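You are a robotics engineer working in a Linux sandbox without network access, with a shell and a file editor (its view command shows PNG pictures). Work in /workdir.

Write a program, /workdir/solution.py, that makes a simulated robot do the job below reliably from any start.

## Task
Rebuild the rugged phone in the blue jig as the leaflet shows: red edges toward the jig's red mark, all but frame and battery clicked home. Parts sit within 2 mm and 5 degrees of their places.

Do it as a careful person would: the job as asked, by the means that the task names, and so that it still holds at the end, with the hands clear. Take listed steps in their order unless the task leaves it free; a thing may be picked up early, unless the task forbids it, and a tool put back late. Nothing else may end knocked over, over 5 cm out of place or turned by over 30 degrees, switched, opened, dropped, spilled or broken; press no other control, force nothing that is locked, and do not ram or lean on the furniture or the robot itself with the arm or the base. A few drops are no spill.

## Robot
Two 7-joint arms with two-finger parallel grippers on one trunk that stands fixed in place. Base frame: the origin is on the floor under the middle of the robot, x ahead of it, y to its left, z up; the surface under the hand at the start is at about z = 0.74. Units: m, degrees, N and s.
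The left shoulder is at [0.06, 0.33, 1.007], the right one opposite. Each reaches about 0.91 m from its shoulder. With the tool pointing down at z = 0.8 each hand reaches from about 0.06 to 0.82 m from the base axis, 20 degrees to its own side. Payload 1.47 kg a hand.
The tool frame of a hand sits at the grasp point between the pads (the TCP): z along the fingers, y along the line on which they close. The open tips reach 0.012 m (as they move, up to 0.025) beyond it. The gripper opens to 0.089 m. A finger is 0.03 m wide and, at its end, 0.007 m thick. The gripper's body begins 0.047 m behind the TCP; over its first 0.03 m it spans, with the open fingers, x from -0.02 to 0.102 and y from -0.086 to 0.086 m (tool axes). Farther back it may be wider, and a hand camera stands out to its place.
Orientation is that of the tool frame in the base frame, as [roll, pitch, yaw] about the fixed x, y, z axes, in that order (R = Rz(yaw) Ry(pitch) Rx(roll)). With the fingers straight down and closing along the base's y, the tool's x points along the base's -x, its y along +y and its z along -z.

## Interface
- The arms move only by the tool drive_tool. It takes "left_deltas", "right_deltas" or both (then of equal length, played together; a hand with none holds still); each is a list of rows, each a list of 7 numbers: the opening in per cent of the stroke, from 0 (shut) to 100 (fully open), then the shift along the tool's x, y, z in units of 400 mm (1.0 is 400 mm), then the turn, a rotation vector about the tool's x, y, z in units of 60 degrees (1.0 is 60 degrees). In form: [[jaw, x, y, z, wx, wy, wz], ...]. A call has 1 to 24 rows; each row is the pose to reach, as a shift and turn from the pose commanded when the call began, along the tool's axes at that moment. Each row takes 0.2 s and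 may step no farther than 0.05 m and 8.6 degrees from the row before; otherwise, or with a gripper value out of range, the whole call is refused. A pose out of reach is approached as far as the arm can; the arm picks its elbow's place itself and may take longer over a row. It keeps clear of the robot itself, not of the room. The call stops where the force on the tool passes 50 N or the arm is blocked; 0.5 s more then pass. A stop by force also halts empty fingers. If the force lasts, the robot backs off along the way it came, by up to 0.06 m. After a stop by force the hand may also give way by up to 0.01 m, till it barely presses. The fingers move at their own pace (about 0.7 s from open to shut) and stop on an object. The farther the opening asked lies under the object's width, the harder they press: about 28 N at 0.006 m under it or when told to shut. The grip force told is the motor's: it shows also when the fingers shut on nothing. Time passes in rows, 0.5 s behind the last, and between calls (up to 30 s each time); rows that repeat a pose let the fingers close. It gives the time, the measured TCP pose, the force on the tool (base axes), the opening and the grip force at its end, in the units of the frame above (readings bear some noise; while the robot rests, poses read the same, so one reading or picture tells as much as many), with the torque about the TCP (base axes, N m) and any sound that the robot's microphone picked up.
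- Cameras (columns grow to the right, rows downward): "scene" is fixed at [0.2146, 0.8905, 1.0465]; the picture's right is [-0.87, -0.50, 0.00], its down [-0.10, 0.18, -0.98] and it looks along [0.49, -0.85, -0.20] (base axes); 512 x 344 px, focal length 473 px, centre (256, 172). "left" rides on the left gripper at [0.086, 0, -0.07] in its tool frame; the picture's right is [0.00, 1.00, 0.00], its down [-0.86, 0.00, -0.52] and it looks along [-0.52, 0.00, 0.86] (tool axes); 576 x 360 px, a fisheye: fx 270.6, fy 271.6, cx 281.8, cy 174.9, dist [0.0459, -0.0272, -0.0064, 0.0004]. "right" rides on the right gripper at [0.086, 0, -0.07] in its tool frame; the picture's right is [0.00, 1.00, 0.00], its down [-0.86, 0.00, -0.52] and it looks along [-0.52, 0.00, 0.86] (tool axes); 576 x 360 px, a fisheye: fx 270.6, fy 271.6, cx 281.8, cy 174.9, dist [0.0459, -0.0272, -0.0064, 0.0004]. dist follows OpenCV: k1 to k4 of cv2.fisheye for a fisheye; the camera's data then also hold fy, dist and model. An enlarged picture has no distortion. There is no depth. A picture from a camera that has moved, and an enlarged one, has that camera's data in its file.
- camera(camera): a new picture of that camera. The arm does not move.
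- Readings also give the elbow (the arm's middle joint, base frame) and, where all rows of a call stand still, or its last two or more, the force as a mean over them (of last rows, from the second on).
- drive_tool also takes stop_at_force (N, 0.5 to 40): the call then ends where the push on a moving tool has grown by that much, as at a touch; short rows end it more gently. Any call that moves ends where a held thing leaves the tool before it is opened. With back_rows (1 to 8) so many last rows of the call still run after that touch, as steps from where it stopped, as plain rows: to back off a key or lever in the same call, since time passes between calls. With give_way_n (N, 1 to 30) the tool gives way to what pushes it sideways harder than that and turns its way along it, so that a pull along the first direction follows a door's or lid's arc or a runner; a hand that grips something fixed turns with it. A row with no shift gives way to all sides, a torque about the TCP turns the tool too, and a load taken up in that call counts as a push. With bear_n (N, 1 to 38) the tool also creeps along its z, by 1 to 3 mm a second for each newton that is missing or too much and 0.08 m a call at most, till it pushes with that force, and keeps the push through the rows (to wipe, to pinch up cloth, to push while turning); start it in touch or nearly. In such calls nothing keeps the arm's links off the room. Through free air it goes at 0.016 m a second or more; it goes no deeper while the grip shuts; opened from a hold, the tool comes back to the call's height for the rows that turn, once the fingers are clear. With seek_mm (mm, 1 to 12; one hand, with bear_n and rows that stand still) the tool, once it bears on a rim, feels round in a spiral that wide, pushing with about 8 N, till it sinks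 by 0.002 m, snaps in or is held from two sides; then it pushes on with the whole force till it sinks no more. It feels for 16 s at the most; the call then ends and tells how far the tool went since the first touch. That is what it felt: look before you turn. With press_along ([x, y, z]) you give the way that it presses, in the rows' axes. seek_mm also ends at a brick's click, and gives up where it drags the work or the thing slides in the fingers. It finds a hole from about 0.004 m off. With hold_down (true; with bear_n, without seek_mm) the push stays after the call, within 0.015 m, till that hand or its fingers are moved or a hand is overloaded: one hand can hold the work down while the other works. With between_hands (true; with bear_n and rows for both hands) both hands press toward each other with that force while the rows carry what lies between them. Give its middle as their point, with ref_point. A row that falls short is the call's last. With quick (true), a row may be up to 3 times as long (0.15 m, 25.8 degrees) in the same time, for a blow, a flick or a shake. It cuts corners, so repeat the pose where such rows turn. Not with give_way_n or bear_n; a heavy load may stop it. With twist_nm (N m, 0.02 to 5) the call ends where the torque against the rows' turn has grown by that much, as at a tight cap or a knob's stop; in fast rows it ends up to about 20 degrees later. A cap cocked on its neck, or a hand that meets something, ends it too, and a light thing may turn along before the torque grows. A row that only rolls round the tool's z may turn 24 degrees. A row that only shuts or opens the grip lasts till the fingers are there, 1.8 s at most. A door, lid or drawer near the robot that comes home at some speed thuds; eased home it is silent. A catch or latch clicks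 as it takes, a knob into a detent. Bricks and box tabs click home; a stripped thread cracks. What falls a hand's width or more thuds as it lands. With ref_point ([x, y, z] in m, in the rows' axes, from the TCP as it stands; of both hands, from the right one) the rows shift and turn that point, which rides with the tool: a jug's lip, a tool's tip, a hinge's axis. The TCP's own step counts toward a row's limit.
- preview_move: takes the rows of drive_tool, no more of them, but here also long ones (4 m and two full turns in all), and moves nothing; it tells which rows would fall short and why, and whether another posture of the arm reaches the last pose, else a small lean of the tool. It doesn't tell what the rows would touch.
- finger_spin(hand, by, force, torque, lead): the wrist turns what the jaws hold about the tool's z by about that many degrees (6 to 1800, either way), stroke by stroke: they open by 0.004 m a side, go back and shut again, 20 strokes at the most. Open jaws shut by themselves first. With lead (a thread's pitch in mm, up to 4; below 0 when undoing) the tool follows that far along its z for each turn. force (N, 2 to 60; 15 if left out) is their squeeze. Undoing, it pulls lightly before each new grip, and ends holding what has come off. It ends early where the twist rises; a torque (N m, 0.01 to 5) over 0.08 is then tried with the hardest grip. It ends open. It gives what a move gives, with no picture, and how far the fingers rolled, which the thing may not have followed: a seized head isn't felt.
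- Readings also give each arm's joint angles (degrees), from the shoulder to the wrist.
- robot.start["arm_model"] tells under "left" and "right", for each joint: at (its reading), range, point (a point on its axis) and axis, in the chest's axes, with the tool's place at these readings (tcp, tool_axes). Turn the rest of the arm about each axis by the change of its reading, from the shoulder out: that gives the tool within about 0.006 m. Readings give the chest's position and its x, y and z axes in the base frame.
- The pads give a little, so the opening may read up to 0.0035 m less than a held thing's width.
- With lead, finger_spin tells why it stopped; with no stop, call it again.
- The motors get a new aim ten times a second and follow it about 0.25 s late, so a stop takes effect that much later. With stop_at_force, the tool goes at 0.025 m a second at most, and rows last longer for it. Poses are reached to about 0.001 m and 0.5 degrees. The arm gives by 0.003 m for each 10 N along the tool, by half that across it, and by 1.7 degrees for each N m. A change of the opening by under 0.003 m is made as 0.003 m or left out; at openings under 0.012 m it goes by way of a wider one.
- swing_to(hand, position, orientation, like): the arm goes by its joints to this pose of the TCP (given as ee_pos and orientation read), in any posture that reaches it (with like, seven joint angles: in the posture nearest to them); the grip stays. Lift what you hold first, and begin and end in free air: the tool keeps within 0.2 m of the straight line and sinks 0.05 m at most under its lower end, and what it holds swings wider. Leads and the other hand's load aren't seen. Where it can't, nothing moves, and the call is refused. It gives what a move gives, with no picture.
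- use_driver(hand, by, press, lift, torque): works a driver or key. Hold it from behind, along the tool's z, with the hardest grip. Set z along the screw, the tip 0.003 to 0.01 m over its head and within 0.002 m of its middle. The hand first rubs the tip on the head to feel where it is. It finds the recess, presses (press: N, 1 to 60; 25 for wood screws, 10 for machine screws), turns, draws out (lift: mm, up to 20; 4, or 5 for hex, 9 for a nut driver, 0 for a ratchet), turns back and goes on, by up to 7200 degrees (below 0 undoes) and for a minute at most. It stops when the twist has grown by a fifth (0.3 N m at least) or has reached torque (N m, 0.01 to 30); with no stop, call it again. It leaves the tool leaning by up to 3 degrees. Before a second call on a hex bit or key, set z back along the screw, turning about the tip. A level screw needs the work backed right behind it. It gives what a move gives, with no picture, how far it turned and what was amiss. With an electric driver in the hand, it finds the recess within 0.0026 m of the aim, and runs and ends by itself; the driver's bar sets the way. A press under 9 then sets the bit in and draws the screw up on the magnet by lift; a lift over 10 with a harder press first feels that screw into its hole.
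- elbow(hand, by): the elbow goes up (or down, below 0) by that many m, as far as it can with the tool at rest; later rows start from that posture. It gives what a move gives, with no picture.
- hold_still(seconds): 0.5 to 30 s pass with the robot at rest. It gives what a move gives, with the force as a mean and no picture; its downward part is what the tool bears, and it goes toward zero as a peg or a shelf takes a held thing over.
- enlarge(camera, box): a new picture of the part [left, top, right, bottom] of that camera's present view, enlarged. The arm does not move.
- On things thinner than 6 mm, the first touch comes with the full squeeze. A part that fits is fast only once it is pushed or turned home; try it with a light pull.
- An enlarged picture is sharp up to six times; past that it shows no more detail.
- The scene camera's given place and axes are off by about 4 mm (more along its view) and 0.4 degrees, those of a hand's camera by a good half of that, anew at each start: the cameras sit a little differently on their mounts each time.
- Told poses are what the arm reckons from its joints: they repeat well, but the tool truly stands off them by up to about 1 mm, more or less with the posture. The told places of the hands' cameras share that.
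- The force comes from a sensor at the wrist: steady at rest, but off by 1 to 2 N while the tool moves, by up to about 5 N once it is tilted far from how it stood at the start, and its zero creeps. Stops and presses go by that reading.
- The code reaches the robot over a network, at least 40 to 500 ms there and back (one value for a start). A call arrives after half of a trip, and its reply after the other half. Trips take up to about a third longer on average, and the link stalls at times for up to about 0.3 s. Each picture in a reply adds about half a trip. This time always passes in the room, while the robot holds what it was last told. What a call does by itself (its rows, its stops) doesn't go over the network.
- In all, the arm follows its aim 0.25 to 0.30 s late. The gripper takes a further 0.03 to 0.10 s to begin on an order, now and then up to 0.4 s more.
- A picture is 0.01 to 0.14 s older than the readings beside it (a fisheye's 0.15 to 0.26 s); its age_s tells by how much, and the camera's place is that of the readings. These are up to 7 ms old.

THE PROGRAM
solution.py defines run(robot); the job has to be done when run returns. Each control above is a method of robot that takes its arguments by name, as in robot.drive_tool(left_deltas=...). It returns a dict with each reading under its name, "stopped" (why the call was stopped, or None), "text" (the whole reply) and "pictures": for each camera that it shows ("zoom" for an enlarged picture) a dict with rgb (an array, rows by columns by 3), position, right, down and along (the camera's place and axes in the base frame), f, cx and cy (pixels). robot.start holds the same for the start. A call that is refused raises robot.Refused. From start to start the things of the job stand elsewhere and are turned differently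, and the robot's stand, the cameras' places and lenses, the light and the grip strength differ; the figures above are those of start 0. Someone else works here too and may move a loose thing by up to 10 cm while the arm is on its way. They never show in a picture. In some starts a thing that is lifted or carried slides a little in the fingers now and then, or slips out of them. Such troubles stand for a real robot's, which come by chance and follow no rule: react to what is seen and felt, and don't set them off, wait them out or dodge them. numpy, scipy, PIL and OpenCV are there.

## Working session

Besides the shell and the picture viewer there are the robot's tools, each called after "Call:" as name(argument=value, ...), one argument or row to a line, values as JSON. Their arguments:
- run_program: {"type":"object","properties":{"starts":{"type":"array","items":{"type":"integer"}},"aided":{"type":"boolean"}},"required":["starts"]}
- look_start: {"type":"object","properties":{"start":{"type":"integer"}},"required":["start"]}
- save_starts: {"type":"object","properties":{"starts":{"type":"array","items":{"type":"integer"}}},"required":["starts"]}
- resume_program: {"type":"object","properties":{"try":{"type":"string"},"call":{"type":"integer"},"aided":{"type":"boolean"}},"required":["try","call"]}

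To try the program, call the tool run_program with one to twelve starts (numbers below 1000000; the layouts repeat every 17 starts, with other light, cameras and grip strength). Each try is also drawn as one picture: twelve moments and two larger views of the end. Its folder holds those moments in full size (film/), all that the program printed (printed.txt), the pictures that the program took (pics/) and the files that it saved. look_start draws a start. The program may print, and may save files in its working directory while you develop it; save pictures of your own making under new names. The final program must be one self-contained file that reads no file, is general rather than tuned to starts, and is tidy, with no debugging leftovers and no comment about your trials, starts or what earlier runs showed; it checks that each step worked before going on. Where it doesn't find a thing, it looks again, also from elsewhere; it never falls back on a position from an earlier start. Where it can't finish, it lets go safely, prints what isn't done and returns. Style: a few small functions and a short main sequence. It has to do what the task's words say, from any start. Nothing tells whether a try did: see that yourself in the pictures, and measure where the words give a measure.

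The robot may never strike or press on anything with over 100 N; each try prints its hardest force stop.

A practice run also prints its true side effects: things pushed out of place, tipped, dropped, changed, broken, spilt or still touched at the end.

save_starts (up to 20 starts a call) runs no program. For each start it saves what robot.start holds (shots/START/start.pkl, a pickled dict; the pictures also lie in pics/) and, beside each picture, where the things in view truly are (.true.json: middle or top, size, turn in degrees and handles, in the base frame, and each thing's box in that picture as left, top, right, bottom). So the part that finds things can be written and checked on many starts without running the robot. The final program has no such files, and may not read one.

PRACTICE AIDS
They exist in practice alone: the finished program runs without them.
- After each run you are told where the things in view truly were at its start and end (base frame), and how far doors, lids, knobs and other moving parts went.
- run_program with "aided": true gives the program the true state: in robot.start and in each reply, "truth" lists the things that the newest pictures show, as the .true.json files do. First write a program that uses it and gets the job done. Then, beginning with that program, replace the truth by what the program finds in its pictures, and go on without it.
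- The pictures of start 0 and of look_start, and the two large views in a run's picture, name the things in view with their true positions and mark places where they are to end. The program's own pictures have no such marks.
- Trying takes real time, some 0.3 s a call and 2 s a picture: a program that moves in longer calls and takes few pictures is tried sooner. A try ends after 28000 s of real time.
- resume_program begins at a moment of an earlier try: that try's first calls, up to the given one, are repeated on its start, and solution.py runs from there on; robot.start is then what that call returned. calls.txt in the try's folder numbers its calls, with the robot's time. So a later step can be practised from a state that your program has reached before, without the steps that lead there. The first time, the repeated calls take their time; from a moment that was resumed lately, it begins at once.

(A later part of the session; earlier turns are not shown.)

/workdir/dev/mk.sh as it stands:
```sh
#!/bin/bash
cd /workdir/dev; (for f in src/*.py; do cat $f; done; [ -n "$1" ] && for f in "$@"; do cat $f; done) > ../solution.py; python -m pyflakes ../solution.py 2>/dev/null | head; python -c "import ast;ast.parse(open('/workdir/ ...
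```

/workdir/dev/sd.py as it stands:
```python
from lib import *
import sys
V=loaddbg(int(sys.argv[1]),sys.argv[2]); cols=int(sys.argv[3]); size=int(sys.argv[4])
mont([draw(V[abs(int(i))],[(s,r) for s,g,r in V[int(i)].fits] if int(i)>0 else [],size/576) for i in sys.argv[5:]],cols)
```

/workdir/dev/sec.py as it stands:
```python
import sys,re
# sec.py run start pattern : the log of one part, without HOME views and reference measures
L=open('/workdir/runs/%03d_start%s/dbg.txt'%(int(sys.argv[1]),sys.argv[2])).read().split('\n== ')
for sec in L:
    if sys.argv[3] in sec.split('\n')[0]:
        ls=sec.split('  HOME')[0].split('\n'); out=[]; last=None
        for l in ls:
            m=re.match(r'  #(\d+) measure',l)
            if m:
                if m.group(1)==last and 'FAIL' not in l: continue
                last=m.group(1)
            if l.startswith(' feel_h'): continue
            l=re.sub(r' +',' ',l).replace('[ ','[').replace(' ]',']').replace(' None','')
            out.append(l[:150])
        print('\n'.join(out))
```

Call:
run_program(
  starts=[53,57,63,64,65,66,67,68,69,70,71,72],
)

```text
start 53: the program ran to its end; ended at 1267 s after 716 calls; force stops 0; side effects: none; picture: runs/056_start53/film.png
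truly, at the start (base frame, m): screen frame middle [0.687, 0.177, 0.744], turned 100.0 degrees; thick battery middle [0.75, 0.031, 0.755], turned -89.0 degrees; logic board middle [0.575, 0.028, 0.753], turned -89.0 degrees; charging board middle [0.66, 0.029, 0.753], turned -89.0 degrees; main camera middle [0.493, 0.412, 0.754], turned -96.0 degrees; wide camera middle [0.487, 0.36, 0.754], turned -96.0 degrees; earpiece middle [0.549, 0.406, 0.754], turned -96.0 degrees; large shield middle [0.543, 0.354, 0.753], turned -96.0 degrees; small shield middle [0.604, 0.4, 0.753], turned -96.0 degrees; loudspeaker middle [0.599, 0.348, 0.754], turned -96.0 degrees; back shell middle [0.786, 0.195, 0.747], turned -82.0 degrees; lens cover middle [0.654, 0.342, 0.753], turned -96.0 degrees; finger sensor middle [0.716, 0.388, 0.753], turned -96.0 degrees; card hatch middle [0.71, 0.336, 0.753], turned -96.0 degrees; screw pot middle [0.556, 0.497, 0.752], turned -90.0 degrees; pot lid middle [0.525, 0.55, 0.744], turned -90.0 degrees
truly, at the end (base frame, m): screen frame middle [0.575, 0.21, 0.756], turned -90.0 degrees; thick battery middle [0.576, 0.2, 0.762], turned -90.0 degrees; logic board middle [0.575, 0.254, 0.761], turned -90.0 degrees; charging board middle [0.575, 0.155, 0.761], turned -90.0 degrees; main camera middle [0.589, 0.267, 0.765], turned -90.0 degrees; wide camera middle [0.573, 0.267, 0.765], turned -90.0 degrees; earpiece middle [0.558, 0.268, 0.765], turned -90.0 degrees; large shield middle [0.586, 0.242, 0.764], turned -90.0 degrees; small shield middle [0.56, 0.243, 0.764], turned -90.0 degrees; loudspeaker middle [0.586, 0.155, 0.765], turned -90.0 degrees; back shell middle [0.575, 0.21, 0.765], turned -90.0 degrees; lens cover middle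 [0.581, 0.267, 0.774], turned -90.0 degrees; finger sensor middle [0.575, 0.236, 0.774], turned -91.0 degrees; card hatch middle [0.575, 0.164, 0.774], turned -90.0 degrees; eyepiece middle [0.39, -0.274, 0.765], turned -90.0 degrees; eyepiece middle [0.39, -0.334, 0.765], turned -90.0 degrees
screen frame: it does not lie loose where it was seen

start 57: the program ran to its end; ended at 1124 s after 642 calls; force stops 0; side effects: none; picture: runs/056_start57/film.png
truly, at the start (base frame, m): screen frame middle [0.418, 0.213, 0.744], turned 59.0 degrees; thick battery middle [0.671, 0.028, 0.755], turned -89.0 degrees; logic board middle [0.496, 0.025, 0.753], turned -89.0 degrees; charging board middle [0.581, 0.026, 0.753], turned -89.0 degrees; main camera middle [0.487, 0.429, 0.754], turned -91.0 degrees; wide camera middle [0.487, 0.377, 0.754], turned -91.0 degrees; earpiece middle [0.543, 0.428, 0.754], turned -91.0 degrees; large shield middle [0.543, 0.376, 0.753], turned -91.0 degrees; small shield middle [0.599, 0.428, 0.753], turned -91.0 degrees; loudspeaker middle [0.599, 0.376, 0.754], turned -91.0 degrees; vibration motor middle [0.655, 0.427, 0.754], turned -91.0 degrees; back shell middle [0.712, 0.249, 0.747], turned -95.0 degrees; lens cover middle [0.655, 0.375, 0.753], turned -91.0 degrees; finger sensor middle [0.711, 0.426, 0.753], turned -91.0 degrees; card hatch middle [0.711, 0.374, 0.753], turned -91.0 degrees; screw pot middle [0.506, 0.497, 0.752], turned -90.0 degrees
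truly, at the end (base frame, m): screen frame middle [0.525, 0.21, 0.756], turned -90.0 degrees; thick battery middle [0.525, 0.2, 0.762], turned -90.0 degrees; logic board middle [0.525, 0.254, 0.761], turned -90.0 degrees; charging board middle [0.525, 0.155, 0.761], turned -90.0 degrees; main camera middle [0.539, 0.267, 0.765], turned -90.0 degrees; wide camera middle [0.522, 0.267, 0.765], turned -90.0 degrees; earpiece middle [0.508, 0.267, 0.765], turned -90.0 degrees; large shield middle [0.536, 0.242, 0.764], turned -90.0 degrees; small shield middle [0.51, 0.242, 0.764], turned -90.0 degrees; loudspeaker middle [0.536, 0.155, 0.765], turned -90.0 degrees; back shell middle [0.525, 0.21, 0.765], turned -90.0 degrees; lens cover middle [0.531, 0.267, 0.774], turned -90.0 degrees; finger sensor middle [0.525, 0.236, 0.774], turned -90.0 degrees; card hatch middle [0.524, 0.164, 0.774], turned -91.0 degrees; eyepiece middle [0.34, -0.274, 0.765], turned -90.0 degrees; eyepiece middle [0.34, -0.334, 0.765], turned -90.0 degrees

start 63: the program ran to its end; ended at 1415 s after 781 calls; force stops 0; side effects: none; picture: runs/056_start63/film.png
truly, at the start (base frame, m): screen frame middle [0.727, 0.229, 0.744], turned 93.0 degrees; thick battery middle [0.804, 0.051, 0.755], turned -88.0 degrees; logic board middle [0.629, 0.043, 0.753], turned -88.0 degrees; charging board middle [0.714, 0.047, 0.753], turned -88.0 degrees; main camera middle [0.522, 0.403, 0.754], turned -88.0 degrees; wide camera middle [0.524, 0.351, 0.754], turned -88.0 degrees; earpiece middle [0.578, 0.405, 0.754], turned -88.0 degrees; large shield middle [0.58, 0.353, 0.753], turned -88.0 degrees; small shield middle [0.634, 0.407, 0.753], turned -88.0 degrees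; loudspeaker middle [0.636, 0.355, 0.754], turned -88.0 degrees; back shell middle [0.814, 0.186, 0.747], turned -88.0 degrees; lens cover middle [0.692, 0.357, 0.753], turned -88.0 degrees; card hatch middle [0.748, 0.359, 0.753], turned -88.0 degrees; stage clip middle [0.424, -0.17, 0.759], turned 180.0 degrees; screw pot middle [0.606, 0.497, 0.752], turned -90.0 degrees; microscope head middle [0.664, -0.085, 0.8], turned -90.0 degrees
truly, at the end (base frame, m): screen frame middle [0.625, 0.21, 0.756], turned -90.0 degrees; thick battery middle [0.626, 0.199, 0.762], turned -90.0 degrees; logic board middle [0.625, 0.254, 0.761], turned -90.0 degrees; charging board middle [0.625, 0.155, 0.761], turned -90.0 degrees; main camera middle [0.639, 0.267, 0.765], turned -90.0 degrees; wide camera middle [0.623, 0.267, 0.765], turned -91.0 degrees; earpiece middle [0.608, 0.267, 0.765], turned -90.0 degrees; large shield middle [0.636, 0.242, 0.764], turned -90.0 degrees; small shield middle [0.61, 0.242, 0.764], turned -90.0 degrees; loudspeaker middle [0.636, 0.154, 0.765], turned -91.0 degrees; back shell middle [0.625, 0.21, 0.765], turned -90.0 degrees; lens cover middle [0.631, 0.267, 0.774], turned -90.0 degrees; finger sensor middle [0.625, 0.236, 0.774], turned -88.0 degrees; card hatch middle [0.625, 0.164, 0.774], turned -90.0 degrees; pillar cap middle [0.355, -0.32, 0.748], turned -90.0 degrees; stop collar middle [0.355, -0.255, 0.747], turned -90.0 degrees
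small shield: the hand was stopped on its way
back shell: the hand was stopped on its way

start 64: the program ran to its end; ended at 1101 s after 633 calls; force stops 0; side effects: none; picture: runs/056_start64/film.png
truly, at the start (base frame, m): screen frame middle [0.636, 0.182, 0.744], turned -93.0 degrees; thick battery middle [0.616, 0.033, 0.755], turned -89.0 degrees; logic board middle [0.441, 0.03, 0.753], turned -89.0 degrees; charging board middle [0.526, 0.031, 0.753], turned -89.0 degrees; main camera middle [0.491, 0.395, 0.754], turned -83.0 degrees; wide camera middle [0.498, 0.344, 0.754], turned -83.0 degrees; earpiece middle [0.546, 0.403, 0.754], turned -83.0 degrees; large shield middle [0.553, 0.351, 0.753], turned -83.0 degrees; small shield middle [0.602, 0.41, 0.753], turned -83.0 degrees; loudspeaker middle [0.609, 0.358, 0.754], turned -83.0 degrees; back shell middle [0.732, 0.199, 0.747], turned -92.0 degrees; lens cover middle [0.664, 0.365, 0.753], turned -83.0 degrees; finger sensor middle [0.713, 0.424, 0.753], turned -83.0 degrees; card hatch middle [0.72, 0.372, 0.753], turned -83.0 degrees; microscope head middle [0.564, -0.085, 0.8], turned -90.0 degrees; narrow parts board middle [0.531, 0.032, 0.745], turned -89.0 degrees
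truly, at the end (base frame, m): screen frame middle [0.526, 0.209, 0.756], turned -90.0 degrees; thick battery middle [0.526, 0.199, 0.762], turned -90.0 degrees; logic board middle [0.526, 0.253, 0.761], turned -90.0 degrees; charging board middle [0.526, 0.154, 0.761], turned -90.0 degrees; main camera middle [0.54, 0.266, 0.765], turned -90.0 degrees; wide camera middle [0.523, 0.266, 0.765], turned -90.0 degrees; earpiece middle [0.509, 0.266, 0.765], turned -90.0 degrees; large shield middle [0.537, 0.241, 0.764], turned -91.0 degrees; small shield middle [0.511, 0.241, 0.764], turned -90.0 degrees; loudspeaker middle [0.537, 0.154, 0.765], turned -90.0 degrees; back shell middle [0.526, 0.209, 0.765], turned -90.0 degrees; lens cover middle [0.532, 0.266, 0.774], turned -90.0 degrees; finger sensor middle [0.526, 0.235, 0.774], turned -91.0 degrees; card hatch middle [0.525, 0.163, 0.774], turned -90.0 degrees; eyepiece middle [0.34, -0.274, 0.765], turned -90.0 degrees; eyepiece middle [0.34, -0.334, 0.765], turned -90.0 degrees

start 65: the program ran to its end; ended at 1706 s after 851 calls; force stops 0; side effects: none; picture: runs/056_start65/film.png
truly, at the start (base frame, m): screen frame middle [0.735, 0.202, 0.744], turned 89.0 degrees; thick battery middle [0.805, 0.02, 0.755], turned -90.0 degrees; logic board middle [0.63, 0.02, 0.753], turned -90.0 degrees; charging board middle [0.715, 0.02, 0.753], turned -90.0 degrees; main camera middle [0.603, 0.406, 0.754], turned -90.0 degrees; wide camera middle [0.604, 0.354, 0.754], turned -90.0 degrees; earpiece middle [0.659, 0.406, 0.754], turned -90.0 degrees; large shield middle [0.66, 0.354, 0.753], turned -90.0 degrees; small shield middle [0.715, 0.406, 0.753], turned -90.0 degrees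; loudspeaker middle [0.716, 0.354, 0.754], turned -90.0 degrees; back shell middle [0.827, 0.19, 0.747], turned 95.0 degrees; lens cover middle [0.772, 0.355, 0.753], turned -90.0 degrees; finger sensor middle [0.827, 0.407, 0.753], turned -90.0 degrees; card hatch middle [0.828, 0.355, 0.753], turned -90.0 degrees; stage clip middle [0.424, -0.17, 0.759], turned 180.0 degrees; stage clip middle [0.424, -0.216, 0.759], turned 180.0 degrees
truly, at the end (base frame, m): screen frame middle [0.625, 0.21, 0.756], turned -90.0 degrees; thick battery middle [0.626, 0.2, 0.762], turned -90.0 degrees; logic board middle [0.625, 0.254, 0.761], turned -90.0 degrees; charging board middle [0.625, 0.155, 0.761], turned -90.0 degrees; main camera middle [0.639, 0.267, 0.765], turned -90.0 degrees; wide camera middle [0.623, 0.267, 0.765], turned -90.0 degrees; earpiece middle [0.608, 0.267, 0.765], turned -90.0 degrees; large shield middle [0.636, 0.242, 0.764], turned -89.0 degrees; small shield middle [0.61, 0.242, 0.764], turned -90.0 degrees; loudspeaker middle [0.636, 0.155, 0.765], turned -90.0 degrees; back shell middle [0.625, 0.21, 0.765], turned -90.0 degrees; lens cover middle [0.632, 0.267, 0.774], turned -90.0 degrees; finger sensor middle [0.626, 0.236, 0.774], turned -89.0 degrees; card hatch middle [0.625, 0.164, 0.774], turned -90.0 degrees; pillar cap middle [0.355, -0.32, 0.748], turned -90.0 degrees; stop collar middle [0.355, -0.255, 0.747], turned -90.0 degrees

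start 66: the program ran to its end; ended at 1201 s after 681 calls; force stops 0; side effects: none; picture: runs/056_start66/film.png
truly, at the start (base frame, m): screen frame middle [0.689, 0.233, 0.744], turned 91.0 degrees; thick battery middle [0.755, 0.07, 0.755], turned -90.0 degrees; logic board middle [0.58, 0.07, 0.753], turned -90.0 degrees; charging board middle [0.665, 0.07, 0.753], turned -90.0 degrees; main camera middle [0.516, 0.474, 0.754], turned -98.0 degrees; wide camera middle [0.508, 0.423, 0.754], turned -98.0 degrees; earpiece middle [0.571, 0.466, 0.754], turned -98.0 degrees; large shield middle [0.564, 0.415, 0.753], turned -98.0 degrees; small shield middle [0.627, 0.459, 0.753], turned -98.0 degrees; loudspeaker middle [0.619, 0.407, 0.754], turned -98.0 degrees; back shell middle [0.775, 0.258, 0.747], turned -85.0 degrees; lens cover middle [0.675, 0.399, 0.753], turned -98.0 degrees; finger sensor middle [0.737, 0.443, 0.753], turned -98.0 degrees; card hatch middle [0.73, 0.391, 0.753], turned -98.0 degrees; microscope head middle [0.614, -0.035, 0.8], turned -90.0 degrees; stage clip middle [0.374, -0.12, 0.759], turned 180.0 degrees
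truly, at the end (base frame, m): screen frame middle [0.575, 0.26, 0.756], turned -90.0 degrees; thick battery middle [0.575, 0.25, 0.762], turned -90.0 degrees; logic board middle [0.575, 0.304, 0.761], turned -90.0 degrees; charging board middle [0.575, 0.205, 0.761], turned -90.0 degrees; main camera middle [0.589, 0.317, 0.765], turned -90.0 degrees; large shield middle [0.586, 0.292, 0.764], turned -90.0 degrees; small shield middle [0.56, 0.292, 0.764], turned -91.0 degrees; loudspeaker middle [0.586, 0.205, 0.765], turned -90.0 degrees; back shell middle [0.575, 0.26, 0.765], turned -90.0 degrees; lens cover middle [0.581, 0.317, 0.774], turned -90.0 degrees; finger sensor middle [0.575, 0.286, 0.774], turned -90.0 degrees; card hatch middle [0.575, 0.214, 0.774], turned -90.0 degrees; eyepiece middle [0.39, -0.284, 0.765], turned -90.0 degrees; pillar cap middle [0.305, -0.27, 0.748], turned -90.0 degrees; eyepiece middle [0.39, -0.224, 0.765], turned -90.0 degrees; stop collar middle [0.305, -0.205, 0.747], turned -90.0 degrees

start 67: the program ran to its end; ended at 1315 s after 721 calls; force stops 0; side effects: none; picture: runs/056_start67/film.png
truly, at the start (base frame, m): screen frame middle [0.388, 0.239, 0.744], turned 96.0 degrees; thick battery middle [0.631, 0.069, 0.755], turned -90.0 degrees; logic board middle [0.456, 0.069, 0.753], turned -90.0 degrees; charging board middle [0.541, 0.069, 0.753], turned -90.0 degrees; main camera middle [0.503, 0.469, 0.754], turned -92.0 degrees; wide camera middle [0.502, 0.417, 0.754], turned -92.0 degrees; earpiece middle [0.559, 0.467, 0.754], turned -92.0 degrees; large shield middle [0.558, 0.415, 0.753], turned -92.0 degrees; small shield middle [0.615, 0.465, 0.753], turned -92.0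 degrees; loudspeaker middle [0.614, 0.413, 0.754], turned -92.0 degrees; back shell middle [0.691, 0.222, 0.747], turned -5.0 degrees; lens cover middle [0.67, 0.412, 0.753], turned -92.0 degrees; finger sensor middle [0.727, 0.462, 0.753], turned -92.0 degrees; card hatch middle [0.726, 0.41, 0.753], turned -92.0 degrees; microscope head middle [0.564, -0.035, 0.8], turned -90.0 degrees; narrow parts board middle [0.546, 0.069, 0.745], turned -90.0 degrees
truly, at the end (base frame, m): screen frame middle [0.525, 0.26, 0.756], turned -90.0 degrees; thick battery middle [0.525, 0.249, 0.762], turned -90.0 degrees; logic board middle [0.525, 0.304, 0.761], turned -90.0 degrees; charging board middle [0.525, 0.205, 0.761], turned -90.0 degrees; main camera middle [0.539, 0.317, 0.765], turned -89.0 degrees; large shield middle [0.536, 0.292, 0.764], turned -89.0 degrees; small shield middle [0.51, 0.292, 0.764], turned -90.0 degrees; loudspeaker middle [0.536, 0.205, 0.765], turned -89.0 degrees; back shell middle [0.525, 0.26, 0.765], turned -90.0 degrees; lens cover middle [0.53, 0.317, 0.774], turned -90.0 degrees; finger sensor middle [0.525, 0.286, 0.774], turned -107.0 degrees; card hatch middle [0.525, 0.214, 0.774], turned -90.0 degrees; eyepiece middle [0.34, -0.284, 0.765], turned -90.0 degrees; eyepiece middle [0.34, -0.224, 0.765], turned -90.0 degrees; pillar cap middle [0.255, -0.27, 0.748], turned -90.0 degrees; stage clip middle [0.324, -0.166, 0.759], turned 180.0 degrees
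logic board: the hand was stopped on its way
logic board: it does not lie loose where it was seen
thick battery: the hand was stopped on its way
thick battery: it does not lie loose where it was seen

start 68: the program ran to its end; ended at 1620 s after 730 calls; force stops 0; side effects: none; picture: runs/056_start68/film.png
truly, at the start (base frame, m): screen frame middle [0.678, 0.17, 0.744], turned -92.0 degrees; thick battery middle [0.71, 0.03, 0.755], turned -89.0 degrees; logic board middle [0.535, 0.027, 0.753], turned -89.0 degrees; charging board middle [0.62, 0.028, 0.753], turned -89.0 degrees; main camera middle [0.56, 0.428, 0.754], turned -97.0 degrees; wide camera middle [0.554, 0.376, 0.754], turned -97.0 degrees; earpiece middle [0.615, 0.421, 0.754], turned -97.0 degrees; large shield middle [0.609, 0.369, 0.753], turned -97.0 degrees; small shield middle [0.671, 0.414, 0.753], turned -97.0 degrees; loudspeaker middle [0.665, 0.363, 0.754], turned -97.0 degrees; back shell middle [0.779, 0.19, 0.747], turned -95.0 degrees; lens cover middle [0.72, 0.356, 0.753], turned -97.0 degrees; finger sensor middle [0.782, 0.401, 0.753], turned -97.0 degrees; card hatch middle [0.776, 0.349, 0.753], turned -97.0 degrees; microscope head middle [0.614, -0.085, 0.8], turned -90.0 degrees; narrow parts board middle [0.625, 0.028, 0.745], turned -89.0 degrees
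truly, at the end (base frame, m): screen frame middle [0.575, 0.21, 0.756], turned -90.0 degrees; thick battery middle [0.576, 0.199, 0.762], turned -90.0 degrees; logic board middle [0.575, 0.254, 0.761], turned -90.0 degrees; charging board middle [0.575, 0.155, 0.761], turned -90.0 degrees; main camera middle [0.589, 0.267, 0.765], turned -90.0 degrees; large shield middle [0.586, 0.242, 0.764], turned -90.0 degrees; small shield middle [0.56, 0.242, 0.764], turned -90.0 degrees; loudspeaker middle [0.586, 0.155, 0.765], turned -90.0 degrees; back shell middle [0.575, 0.21, 0.765], turned -90.0 degrees; lens cover middle [0.581, 0.267, 0.774], turned -90.0 degrees; finger sensor middle [0.575, 0.236, 0.774], turned -88.0 degrees; card hatch middle [0.575, 0.164, 0.774], turned -90.0 degrees; eyepiece middle [0.39, -0.274, 0.765], turned -90.0 degrees; eyepiece middle [0.39, -0.334, 0.765], turned -90.0 degrees; pillar cap middle [0.305, -0.32, 0.748], turned -90.0 degrees; stop collar middle [0.305, -0.255, 0.747], turned -90.0 degrees

start 69: the program ran to its end; ended at 1360 s after 720 calls; force stops 0; side effects: none; picture: runs/056_start69/film.png
truly, at the start (base frame, m): screen frame middle [0.433, 0.227, 0.744], turned 110.0 degrees; thick battery middle [0.749, 0.031, 0.755], turned -89.0 degrees; logic board middle [0.574, 0.03, 0.753], turned -89.0 degrees; charging board middle [0.659, 0.03, 0.753], turned -89.0 degrees; main camera middle [0.552, 0.416, 0.754], turned -88.0 degrees; wide camera middle [0.554, 0.365, 0.754], turned -88.0 degrees; earpiece middle [0.608, 0.419, 0.754], turned -88.0 degrees; large shield middle [0.61, 0.367, 0.753], turned -88.0 degrees; small shield middle [0.664, 0.421, 0.753], turned -88.0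 degrees; loudspeaker middle [0.666, 0.369, 0.754], turned -88.0 degrees; back shell middle [0.709, 0.196, 0.747], turned -119.0 degrees; lens cover middle [0.721, 0.371, 0.753], turned -88.0 degrees; finger sensor middle [0.775, 0.425, 0.753], turned -88.0 degrees; card hatch middle [0.777, 0.373, 0.753], turned -88.0 degrees; microscope head middle [0.614, -0.085, 0.8], turned -90.0 degrees; screw pot middle [0.556, 0.497, 0.752], turned -90.0 degrees
truly, at the end (base frame, m): screen frame middle [0.575, 0.21, 0.756], turned -90.0 degrees; thick battery middle [0.575, 0.199, 0.762], turned -90.0 degrees; logic board middle [0.575, 0.254, 0.761], turned -90.0 degrees; charging board middle [0.575, 0.155, 0.761], turned -91.0 degrees; main camera middle [0.589, 0.267, 0.765], turned -90.0 degrees; wide camera middle [0.573, 0.267, 0.765], turned -91.0 degrees; earpiece middle [0.558, 0.267, 0.765], turned -90.0 degrees; large shield middle [0.586, 0.242, 0.764], turned -90.0 degrees; small shield middle [0.56, 0.242, 0.764], turned -90.0 degrees; loudspeaker middle [0.586, 0.155, 0.765], turned -91.0 degrees; back shell middle [0.575, 0.21, 0.765], turned -90.0 degrees; lens cover middle [0.581, 0.267, 0.774], turned -90.0 degrees; finger sensor middle [0.575, 0.236, 0.774], turned -93.0 degrees; card hatch middle [0.575, 0.164, 0.774], turned -90.0 degrees; eyepiece middle [0.39, -0.274, 0.765], turned -90.0 degrees; eyepiece middle [0.39, -0.334, 0.765], turned -90.0 degrees

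start 70: the program ran to its end; ended at 1238 s after 678 calls; force stops 0; side effects: none; picture: runs/056_start70/film.png
truly, at the start (base frame, m): screen frame middle [0.687, 0.177, 0.744], turned 100.0 degrees; thick battery middle [0.75, 0.03, 0.755], turned -89.0 degrees; logic board middle [0.575, 0.028, 0.753], turned -89.0 degrees; charging board middle [0.66, 0.029, 0.753], turned -89.0 degrees; main camera middle [0.493, 0.412, 0.754], turned -96.0 degrees; wide camera middle [0.488, 0.36, 0.754], turned -96.0 degrees; earpiece middle [0.549, 0.406, 0.754], turned -96.0 degrees; large shield middle [0.543, 0.354, 0.753], turned -96.0 degrees; small shield middle [0.604, 0.4, 0.753], turned -96.0 degrees; loudspeaker middle [0.599, 0.348, 0.754], turned -96.0 degrees; back shell middle [0.786, 0.195, 0.747], turned -82.0 degrees; lens cover middle [0.655, 0.342, 0.753], turned -96.0 degrees; card hatch middle [0.71, 0.336, 0.753], turned -96.0 degrees; screw pot middle [0.556, 0.497, 0.752], turned -90.0 degrees; pot lid middle [0.525, 0.55, 0.744], turned -90.0 degrees; pot lid middle [0.586, 0.55, 0.744], turned -90.0 degrees
truly, at the end (base frame, m): screen frame middle [0.575, 0.21, 0.756], turned -90.0 degrees; thick battery middle [0.575, 0.199, 0.762], turned -90.0 degrees; logic board middle [0.575, 0.254, 0.761], turned -90.0 degrees; charging board middle [0.575, 0.155, 0.761], turned -90.0 degrees; main camera middle [0.589, 0.267, 0.765], turned -90.0 degrees; wide camera middle [0.573, 0.267, 0.765], turned -90.0 degrees; earpiece middle [0.558, 0.267, 0.765], turned -90.0 degrees; large shield middle [0.586, 0.242, 0.764], turned -90.0 degrees; small shield middle [0.56, 0.242, 0.764], turned -90.0 degrees; loudspeaker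 middle [0.586, 0.155, 0.765], turned -90.0 degrees; back shell middle [0.575, 0.21, 0.765], turned -90.0 degrees; lens cover middle [0.581, 0.267, 0.774], turned -90.0 degrees; finger sensor middle [0.575, 0.236, 0.774], turned -92.0 degrees; card hatch middle [0.575, 0.164, 0.774], turned -90.0 degrees; eyepiece middle [0.39, -0.274, 0.765], turned -90.0 degrees; eyepiece middle [0.39, -0.334, 0.765], turned -90.0 degrees

start 71: the program ran to its end; ended at 1150 s after 634 calls; force stops 0; side effects: none; picture: runs/056_start71/film.png
truly, at the start (base frame, m): screen frame middle [0.628, 0.201, 0.744], turned -92.0 degrees; thick battery middle [0.692, 0.048, 0.755], turned -83.0 degrees; logic board middle [0.518, 0.028, 0.753], turned -83.0 degrees; charging board middle [0.603, 0.038, 0.753], turned -83.0 degrees; main camera middle [0.484, 0.419, 0.754], turned -96.0 degrees; wide camera middle [0.479, 0.367, 0.754], turned -96.0 degrees; earpiece middle [0.54, 0.413, 0.754], turned -96.0 degrees; large shield middle [0.535, 0.362, 0.753], turned -96.0 degrees; small shield middle [0.596, 0.407, 0.753], turned -96.0 degrees; loudspeaker middle [0.59, 0.356, 0.754], turned -96.0 degrees; vibration motor middle [0.652, 0.401, 0.754], turned -96.0 degrees; back shell middle [0.721, 0.193, 0.747], turned -81.0 degrees; lens cover middle [0.646, 0.35, 0.753], turned -96.0 degrees; finger sensor middle [0.707, 0.396, 0.753], turned -96.0 degrees; card hatch middle [0.702, 0.344, 0.753], turned -96.0 degrees; screw pot middle [0.506, 0.497, 0.752], turned -90.0 degrees
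truly, at the end (base frame, m): screen frame middle [0.525, 0.21, 0.756], turned -90.0 degrees; thick battery middle [0.525, 0.199, 0.762], turned -90.0 degrees; logic board middle [0.525, 0.254, 0.761], turned -90.0 degrees; charging board middle [0.525, 0.155, 0.761], turned -90.0 degrees; main camera middle [0.539, 0.266, 0.765], turned -90.0 degrees; wide camera middle [0.523, 0.267, 0.765], turned -90.0 degrees; earpiece middle [0.508, 0.267, 0.765], turned -90.0 degrees; large shield middle [0.536, 0.241, 0.764], turned -90.0 degrees; small shield middle [0.51, 0.242, 0.764], turned -90.0 degrees; loudspeaker middle [0.536, 0.154, 0.765], turned -90.0 degrees; back shell middle [0.525, 0.21, 0.765], turned -90.0 degrees; lens cover middle [0.531, 0.266, 0.774], turned -90.0 degrees; finger sensor middle [0.525, 0.236, 0.774], turned -92.0 degrees; card hatch middle [0.525, 0.164, 0.774], turned -90.0 degrees; eyepiece middle [0.34, -0.274, 0.765], turned -90.0 degrees; eyepiece middle [0.34, -0.334, 0.765], turned -90.0 degrees
screen frame: it does not lie loose where it was seen

start 72: the program ran to its end; ended at 1219 s after 650 calls; force stops 0; side effects: none; picture: runs/056_start72/film.png
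truly, at the start (base frame, m): screen frame middle [0.644, 0.23, 0.744], turned -94.0 degrees; thick battery middle [0.682, 0.026, 0.755], turned -94.0 degrees; logic board middle [0.508, 0.038, 0.753], turned -94.0 degrees; charging board middle [0.593, 0.032, 0.753], turned -94.0 degrees; main camera middle [0.439, 0.416, 0.754], turned -91.0 degrees; wide camera middle [0.438, 0.364, 0.754], turned -91.0 degrees; earpiece middle [0.495, 0.415, 0.754], turned -91.0 degrees; large shield middle [0.494, 0.363, 0.753], turned -91.0 degrees; small shield middle [0.551, 0.414, 0.753], turned -91.0 degrees; loudspeaker middle [0.55, 0.362, 0.754], turned -91.0 degrees; back shell middle [0.737, 0.209, 0.747], turned -86.0 degrees; lens cover middle [0.606, 0.361, 0.753], turned -91.0 degrees; card hatch middle [0.662, 0.36, 0.753], turned -91.0 degrees; pot lid middle [0.475, 0.55, 0.744], turned -90.0 degrees; microscope head middle [0.564, -0.085, 0.8], turned -90.0 degrees; screw pot middle [0.506, 0.497, 0.752], turned -90.0 degrees
truly, at the end (base frame, m): screen frame middle [0.526, 0.209, 0.756], turned -90.0 degrees; thick battery middle [0.526, 0.199, 0.762], turned -90.0 degrees; logic board middle [0.526, 0.253, 0.761], turned -90.0 degrees; charging board middle [0.525, 0.154, 0.761], turned -90.0 degrees; main camera middle [0.539, 0.266, 0.765], turned -90.0 degrees; wide camera middle [0.523, 0.266, 0.765], turned -89.0 degrees; large shield middle [0.537, 0.241, 0.764], turned -90.0 degrees; small shield middle [0.511, 0.241, 0.764], turned -90.0 degrees; loudspeaker middle [0.536, 0.154, 0.765], turned -90.0 degrees; back shell middle [0.526, 0.209, 0.765], turned -90.0 degrees; lens cover middle [0.531, 0.266, 0.774], turned -90.0 degrees; finger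 sensor middle [0.525, 0.235, 0.774], turned -90.0 degrees; card hatch middle [0.526, 0.163, 0.774], turned -90.0 degrees; eyepiece middle [0.34, -0.274, 0.765], turned -90.0 degrees; eyepiece middle [0.34, -0.334, 0.765], turned -90.0 degrees; stage clip middle [0.324, -0.216, 0.759], turned 180.0 degrees
thick battery: the hand was stopped on its way
```

```bash
cd /workdir; dev/mk.sh; grep -H "^  fit" runs/056*/dbg.txt | sed 's/runs\///; s/\/dbg.txt://' | cut -c1-130; echo; grep -n "rec all" runs/056_start67/dbg.txt | head -17 | cut -c1-150; python dev/sec.py 56 67 sensor | cut -c1-170 | head -50
```

```text
056_start53  fit [574.96 211.08 752.2   90.19  -0.01  -0.  ] 0.88 [-0.14 -0.18  0.53 -0.06  0.01 -0.06]
056_start57  fit [525.96 209.57 753.6   90.03  -0.01  -0.  ] 0.82 [-1.26  1.29  0.56  0.1  -0.37  0.33]
056_start63  fit [624.88 209.83 752.3   90.    -0.    -0.  ] 0.85 [-0.06  0.3  -0.58  0.14 -0.04  0.12]
056_start64  fit [525.51 210.65 752.4   89.74   0.01  -0.  ] 0.89 [-0.22 -0.19 -0.45  0.06 -0.06 -0.05]
056_start65  fit [625.95 209.32 752.3   89.9   -0.01  -0.  ] 0.87 [-0.43 -0.39  0.12  0.11 -0.13 -0.14]
056_start66  fit [575.33 260.43 752.2   89.74   0.    -0.  ] 0.89 [-0.3  -0.29  0.85  0.11 -0.06 -0.02]
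056_start67  fit [525.51 258.94 752.    90.16   0.02  -0.  ] 0.90 [-0.6  -0.05 -0.74  0.08 -0.18 -0.02]
056_start68  fit [574.42 210.21 751.8   89.88  -0.     0.  ] 0.85 [-0.65 -0.62 -0.21  0.11 -0.18 -0.18]
056_start69  fit [575.81 209.47 753.9   90.01  -0.02   0.  ] 0.85 [ 0.51  0.41  0.05 -0.02  0.12  0.11]
056_start70  fit [575.91 209.91 752.5   90.07  -0.03  -0.  ] 0.83 [-0.4   0.9   0.01  0.   -0.1   0.2 ]
056_start71  fit [524.59 210.07 752.1   90.02  -0.01  -0.  ] 0.90 [ 0.36 -0.18  0.32 -0.11  0.1  -0.05]
056_start72  fit [525.26 210.26 752.2   89.96  -0.    -0.01] 0.88 [ 0.52 -0.01  0.15 -0.15  0.09  0.01]

4:  rec all 0.46 [525. 257. 752.  91.]
12:  rec all 0.67 [388. 238. 740. -84.]
13:  rec all 0.53 [456.  67. 751.  89.]
14:  rec all 0.53 [541.  68. 751.  89.]
15:  rec all 0.45 [502. 414. 751.  88.]
16:  rec all 0.66 [561. 465. 751.  87.]
17:  rec all 0.57 [504. 466. 751.  88.]
18:  rec all 0.44 [558. 413. 751.  90.] | 0.31 [529. 160. 751.   0.]
19:  rec all 0.51 [616. 463. 751.  89.]
20:  rec all 0.76 [673. 462. 751.  90.]
21:  rec all 0.81 [615. 411. 751.  89.]
22:  rec all 0.81 [631.  67. 751.  89.]
23:  rec all 0.58 [691. 219. 740. 175.]
24:  rec all 0.75 [671. 410. 751.  90.]
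25:  rec all 0.82 [729. 460. 751.  90.]
26:  rec all 0.63 [727. 409. 751.  90.]
install finger sensor t1182 J [-125. -23. 126. 126. 28. 44. -108.]
 rec #109 0.86 [728. 460. 751. 90.] | 0.06 [726. 466. 751. 90.]
 LOCATED upright [728. 460. 751. 90.]
 pick finger sensor t1187 J [-115. -13. 98. 121. 40. 32. -44.] Grip(turn=180, lean=0.0)
 t1200 [728.1 459.6 779.5 -90.3 0.2 0.1] F [0.2 -0.7 1.3] w0.0 touch
 z 750.90
 #110 measure [727.52 459.88 750.93 89.64 -0. -0.] d [-0.25 0.76 0.03 -0.] 0.85 0.99
 held [-0.07 0. -25.77 -180. -0. 0.] w12.9 F [-0.1 -0.7 0.8] before [-0.03 -0.7 0.87]
 place finger sensor t1210 J [-167. -63. 136. 64. 42. 68. -120.]
 #111 measure [525.2 285.07 780.66 90.1 0.14 -0.01] d [0.69 0. 0.03 -0.] 0.70 0.92
 miss 0.22 [-0.03 0.21 9.07 -0.2 0.03 -0.01]
 t1225 [525.2 284.2 798.6 -89.9 -0. 0.] F [0.1 -0.9 1.9] w12.9 touch
 #112 measure [525.42 284.44 772.88 90.1 0.23 -0.04] d [-0.52 -0.22 0.03 -0.] 0.73 0.94
 miss 0.65 [-0.65 -0.05 1.34 -0.19 0.13 -0.03]
 press finger sensor t1229 J [-114. -28. 118. 126. 35. 45. -110.]
 #113 measure [525.39 284.45 772.77 90.29 0.08 -0.03] d [-0.65 -0.03 0.02 -0.] 0.84 0.95
 miss 0.59 [-0.56 0.17 1.21 -0.17 -0. -0.01]
 t1235 [524.9 285.3 801.4 -89.4 -0. 0.] F [0. -0.9 1.3] w0.0 touch
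 t1236 [525.4 285.4 801.1 -89.4 -0. 0.1] F [-1.2 -0.6 5.] w0.0
 t1238 [525.4 285.4 801. -89.3 -0. 0.1] F [-1.6 -0. 7.3] w0.0
 t1239 [525.4 285.4 800.7 -89.3 -0. 0.3] F [-0.9 -0.1 10.7] w0.0
 t1241 [525.4 285.6 800.6 -89.3 0.1 0.4] F [-0.5 -0.8 12.6] w0.0
 t1242 [524.6 285.5 799.7 -89.3 0. 0.7] F [1.7 -0.1 13.5] w0.0 heard: snap
```

```bash
cd /workdir; for s in 53 71; do python dev/sec.py 56 $s frame | cut -c1-170 | head -24; echo; done
```

```text
install screen frame t168 J [-124. -27. 132. 111. 25. 53. -94.]
 rec #38 0.78 [686. 178. 740. -80.] | -1.12 [656. 148. 740. 89.]
 LOCATED upright [686. 178. 740. -80.]
 pick screen frame t202 J [-83. -22. 96. 121. 26. 28. -0.] Grip(turn=180.0, lean=0.0)
 t217 [686.3 177.9 772.9 100.1 0.1 0.] F [-0.3 0.1 0.6] w0.0 touch
 z 742.80
 #39 measure FAILED 0.05 0.12
!! screen frame: it does not lie loose where it was seen
 parked [-48. -30. 29. 131. 15. 77. -26.]
 rec #40 0.77 [702. 203. 743. -79.] | 0.23 [710. 160. 743. 100.]
 LOCATED upright [702. 203. 743. -79.]
 loosen screen frame t231 J [-91. -11. 106. 122. 2. 26. 17.]
 rec #41 0.81 [701. 203. 744. -80.] | -1.00 [699. 201. 744. -77.]
 rec #42 0.77 [703. 204. 744. -80.] | -1.00 [699. 201. 744. -75.]
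 stereo #42 17884 8 0 8 0 | 9 0 7 0 | 9 0 9 0
 pick screen frame t236 J [-51. -1. 59. 126. -10. 24. 16.] Grip(turn=180.0, lean=0.0)
 t253 [701.6 203.8 770.7 101.3 0.2 -0.1] F [-0.2 0.3 0.4] w0.0 touch
 z 740.60
 t266 [573.9 305.1 781.8 90.6 0.3 -0.2] F [-0.5 0.2 0.6] w0.0 touch
 z 752.70
 heights {True: np.float64(752.1999999999999), False: np.float64(752.7000004149498)}
 #43 measure [703.23 203.93 740.64 -79.83 0.1 0.] d [-0.68 1.59 0.04 -0.78] 0.86 1.00
 held [-0.41 0. -21.96 -180. -0. 0.] w60.1 F [-0.3 0.3 -0.8] before [-0.53 0.34 -0.26]
 place screen frame t279 J [-10. 54. 32. 75. -30. 59. 127.]

install screen frame t116 J [-106. -22. 117. 124. 26. 49. -95.]
 rec #21 0.78 [627. 201. 740. 88.] | 0.05 [657. 232. 740. -86.]
 LOCATED upright [627. 201. 740. 88.]
 pick screen frame t150 J [-82. -31. 90. 121. 43. 33. -15.] Grip(turn=0.0, lean=0.0)
 t164 [626.8 201.1 772.8 88.3 -0. 0.2] F [-0.1 0.9 -0.1] w0.0 touch
 z 742.70
 #22 measure FAILED 0.06 0.11
!! screen frame: it does not lie loose where it was seen
 parked [-49. -30. 30. 131. 15. 77. -26.]
 rec #23 0.79 [606. 179. 743. 87.] | 0.27 [607. 222. 743. -92.]
 LOCATED upright [606. 179. 743. 87.]
 loosen screen frame t178 J [-59. 7. 75. 122. -30. 29. 37.]
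 rec #24 0.78 [605. 178. 744. 88.] | -1.00 [604. 177. 744. 86.]
 rec #25 0.77 [607. 179. 744. 88.] | -1.00 [604. 177. 744. 85.]
 stereo #25 13690 52 1 52 1 | 41 1 52 0 | 31 2 32 0
 pick screen frame t184 J [-57. 1. 68. 125. -15. 25. 22.] Grip(turn=0.0, lean=0.0)
 t200 [606.5 179.3 770.4 87.4 0.1 -0.1] F [0. 0.6 -0.2] w0.0 touch
 z 740.30
 t213 [524.4 303.5 781.3 90.4 0.1 -0.1] F [-0.1 0.7 -0.1] w0.0 touch
 z 752.20
 heights {True: np.float64(752.1), False: np.float64(752.2000008194459)}
 #26 measure [606.69 179.27 740.29 87.84 -0.02 0.] d [0.21 -0.52 -0.01 0.54] 0.87 0.94
 t226 [606.6 179.3 765. 87.9 -0. 0.4] F [-1.8 1.8 5.5] w60.1
 held [-0.03 0. -24.71 0. -0. 0.] w60.1 F [-0.2 0.4 -1.1] before [-0.13 0.74 -0.48]
```

View /workdir/runs/056_start67/film.png

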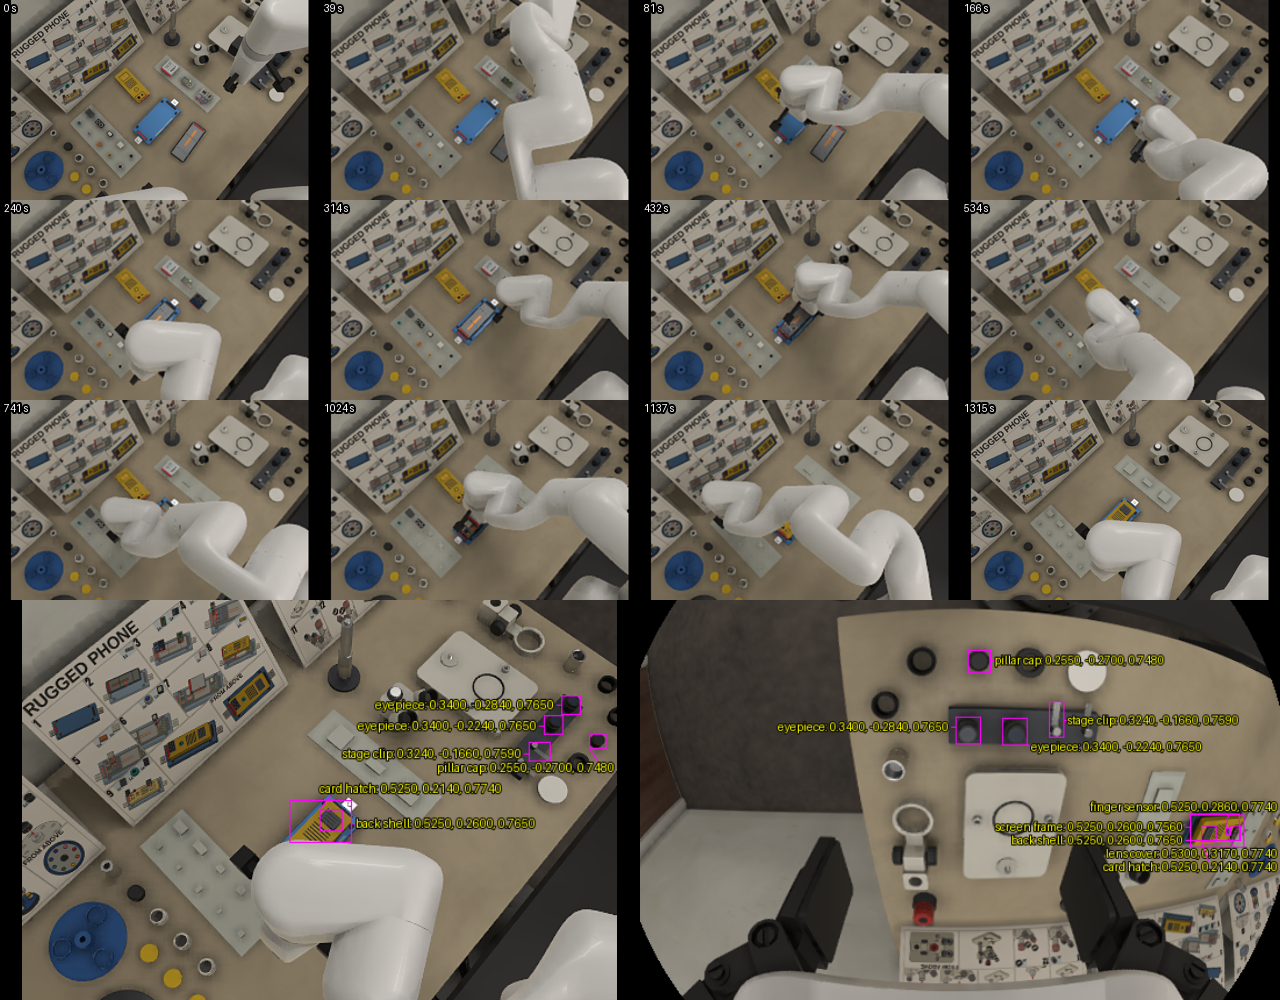

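```bash
cd /workdir; python dev/sd.py 56 67 4 380 -109 -110 -112 -113; ls runs/056_start67 runs/056_start67/film | tr '\n' ' '
```

```text
runs/056_start67: calls.txt dbg.txt film film.png log.pkl pics printed.txt solution.py  runs/056_start67/film: 00_0s.png 01_39s.png 02_81s.png 03_166s.png 04_240s.png 05_314s.png 06_432s.png 07_534s.png 08_741s.png 09_1024s.png 10_1137s.png 11_1315s.png 
```

View /tmp/a.png

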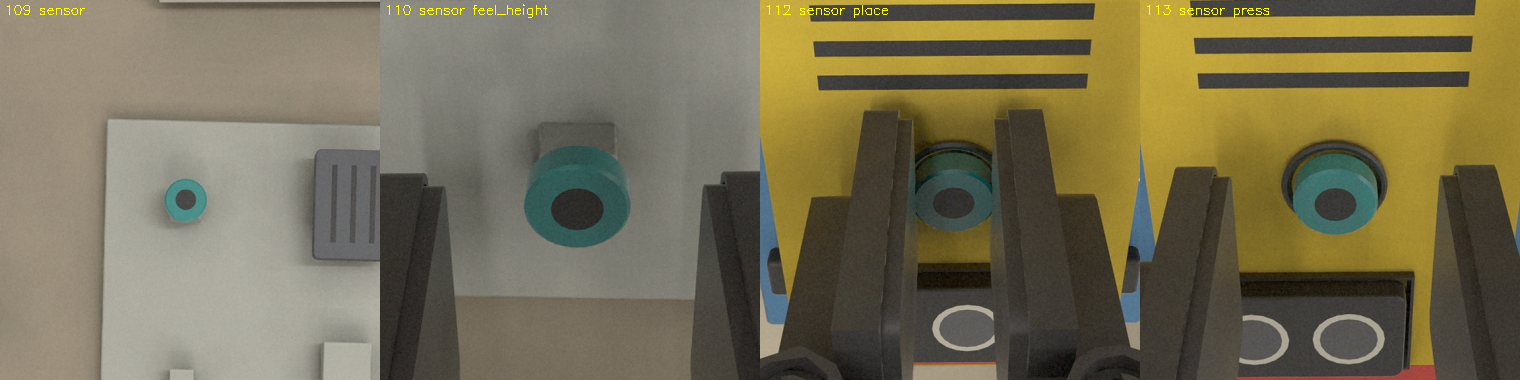

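```bash
cd /workdir; dev/mk.sh; wc -l solution.py; grep -n "dbg\|pickle\|open(" solution.py
```

```text
1067 solution.py
```

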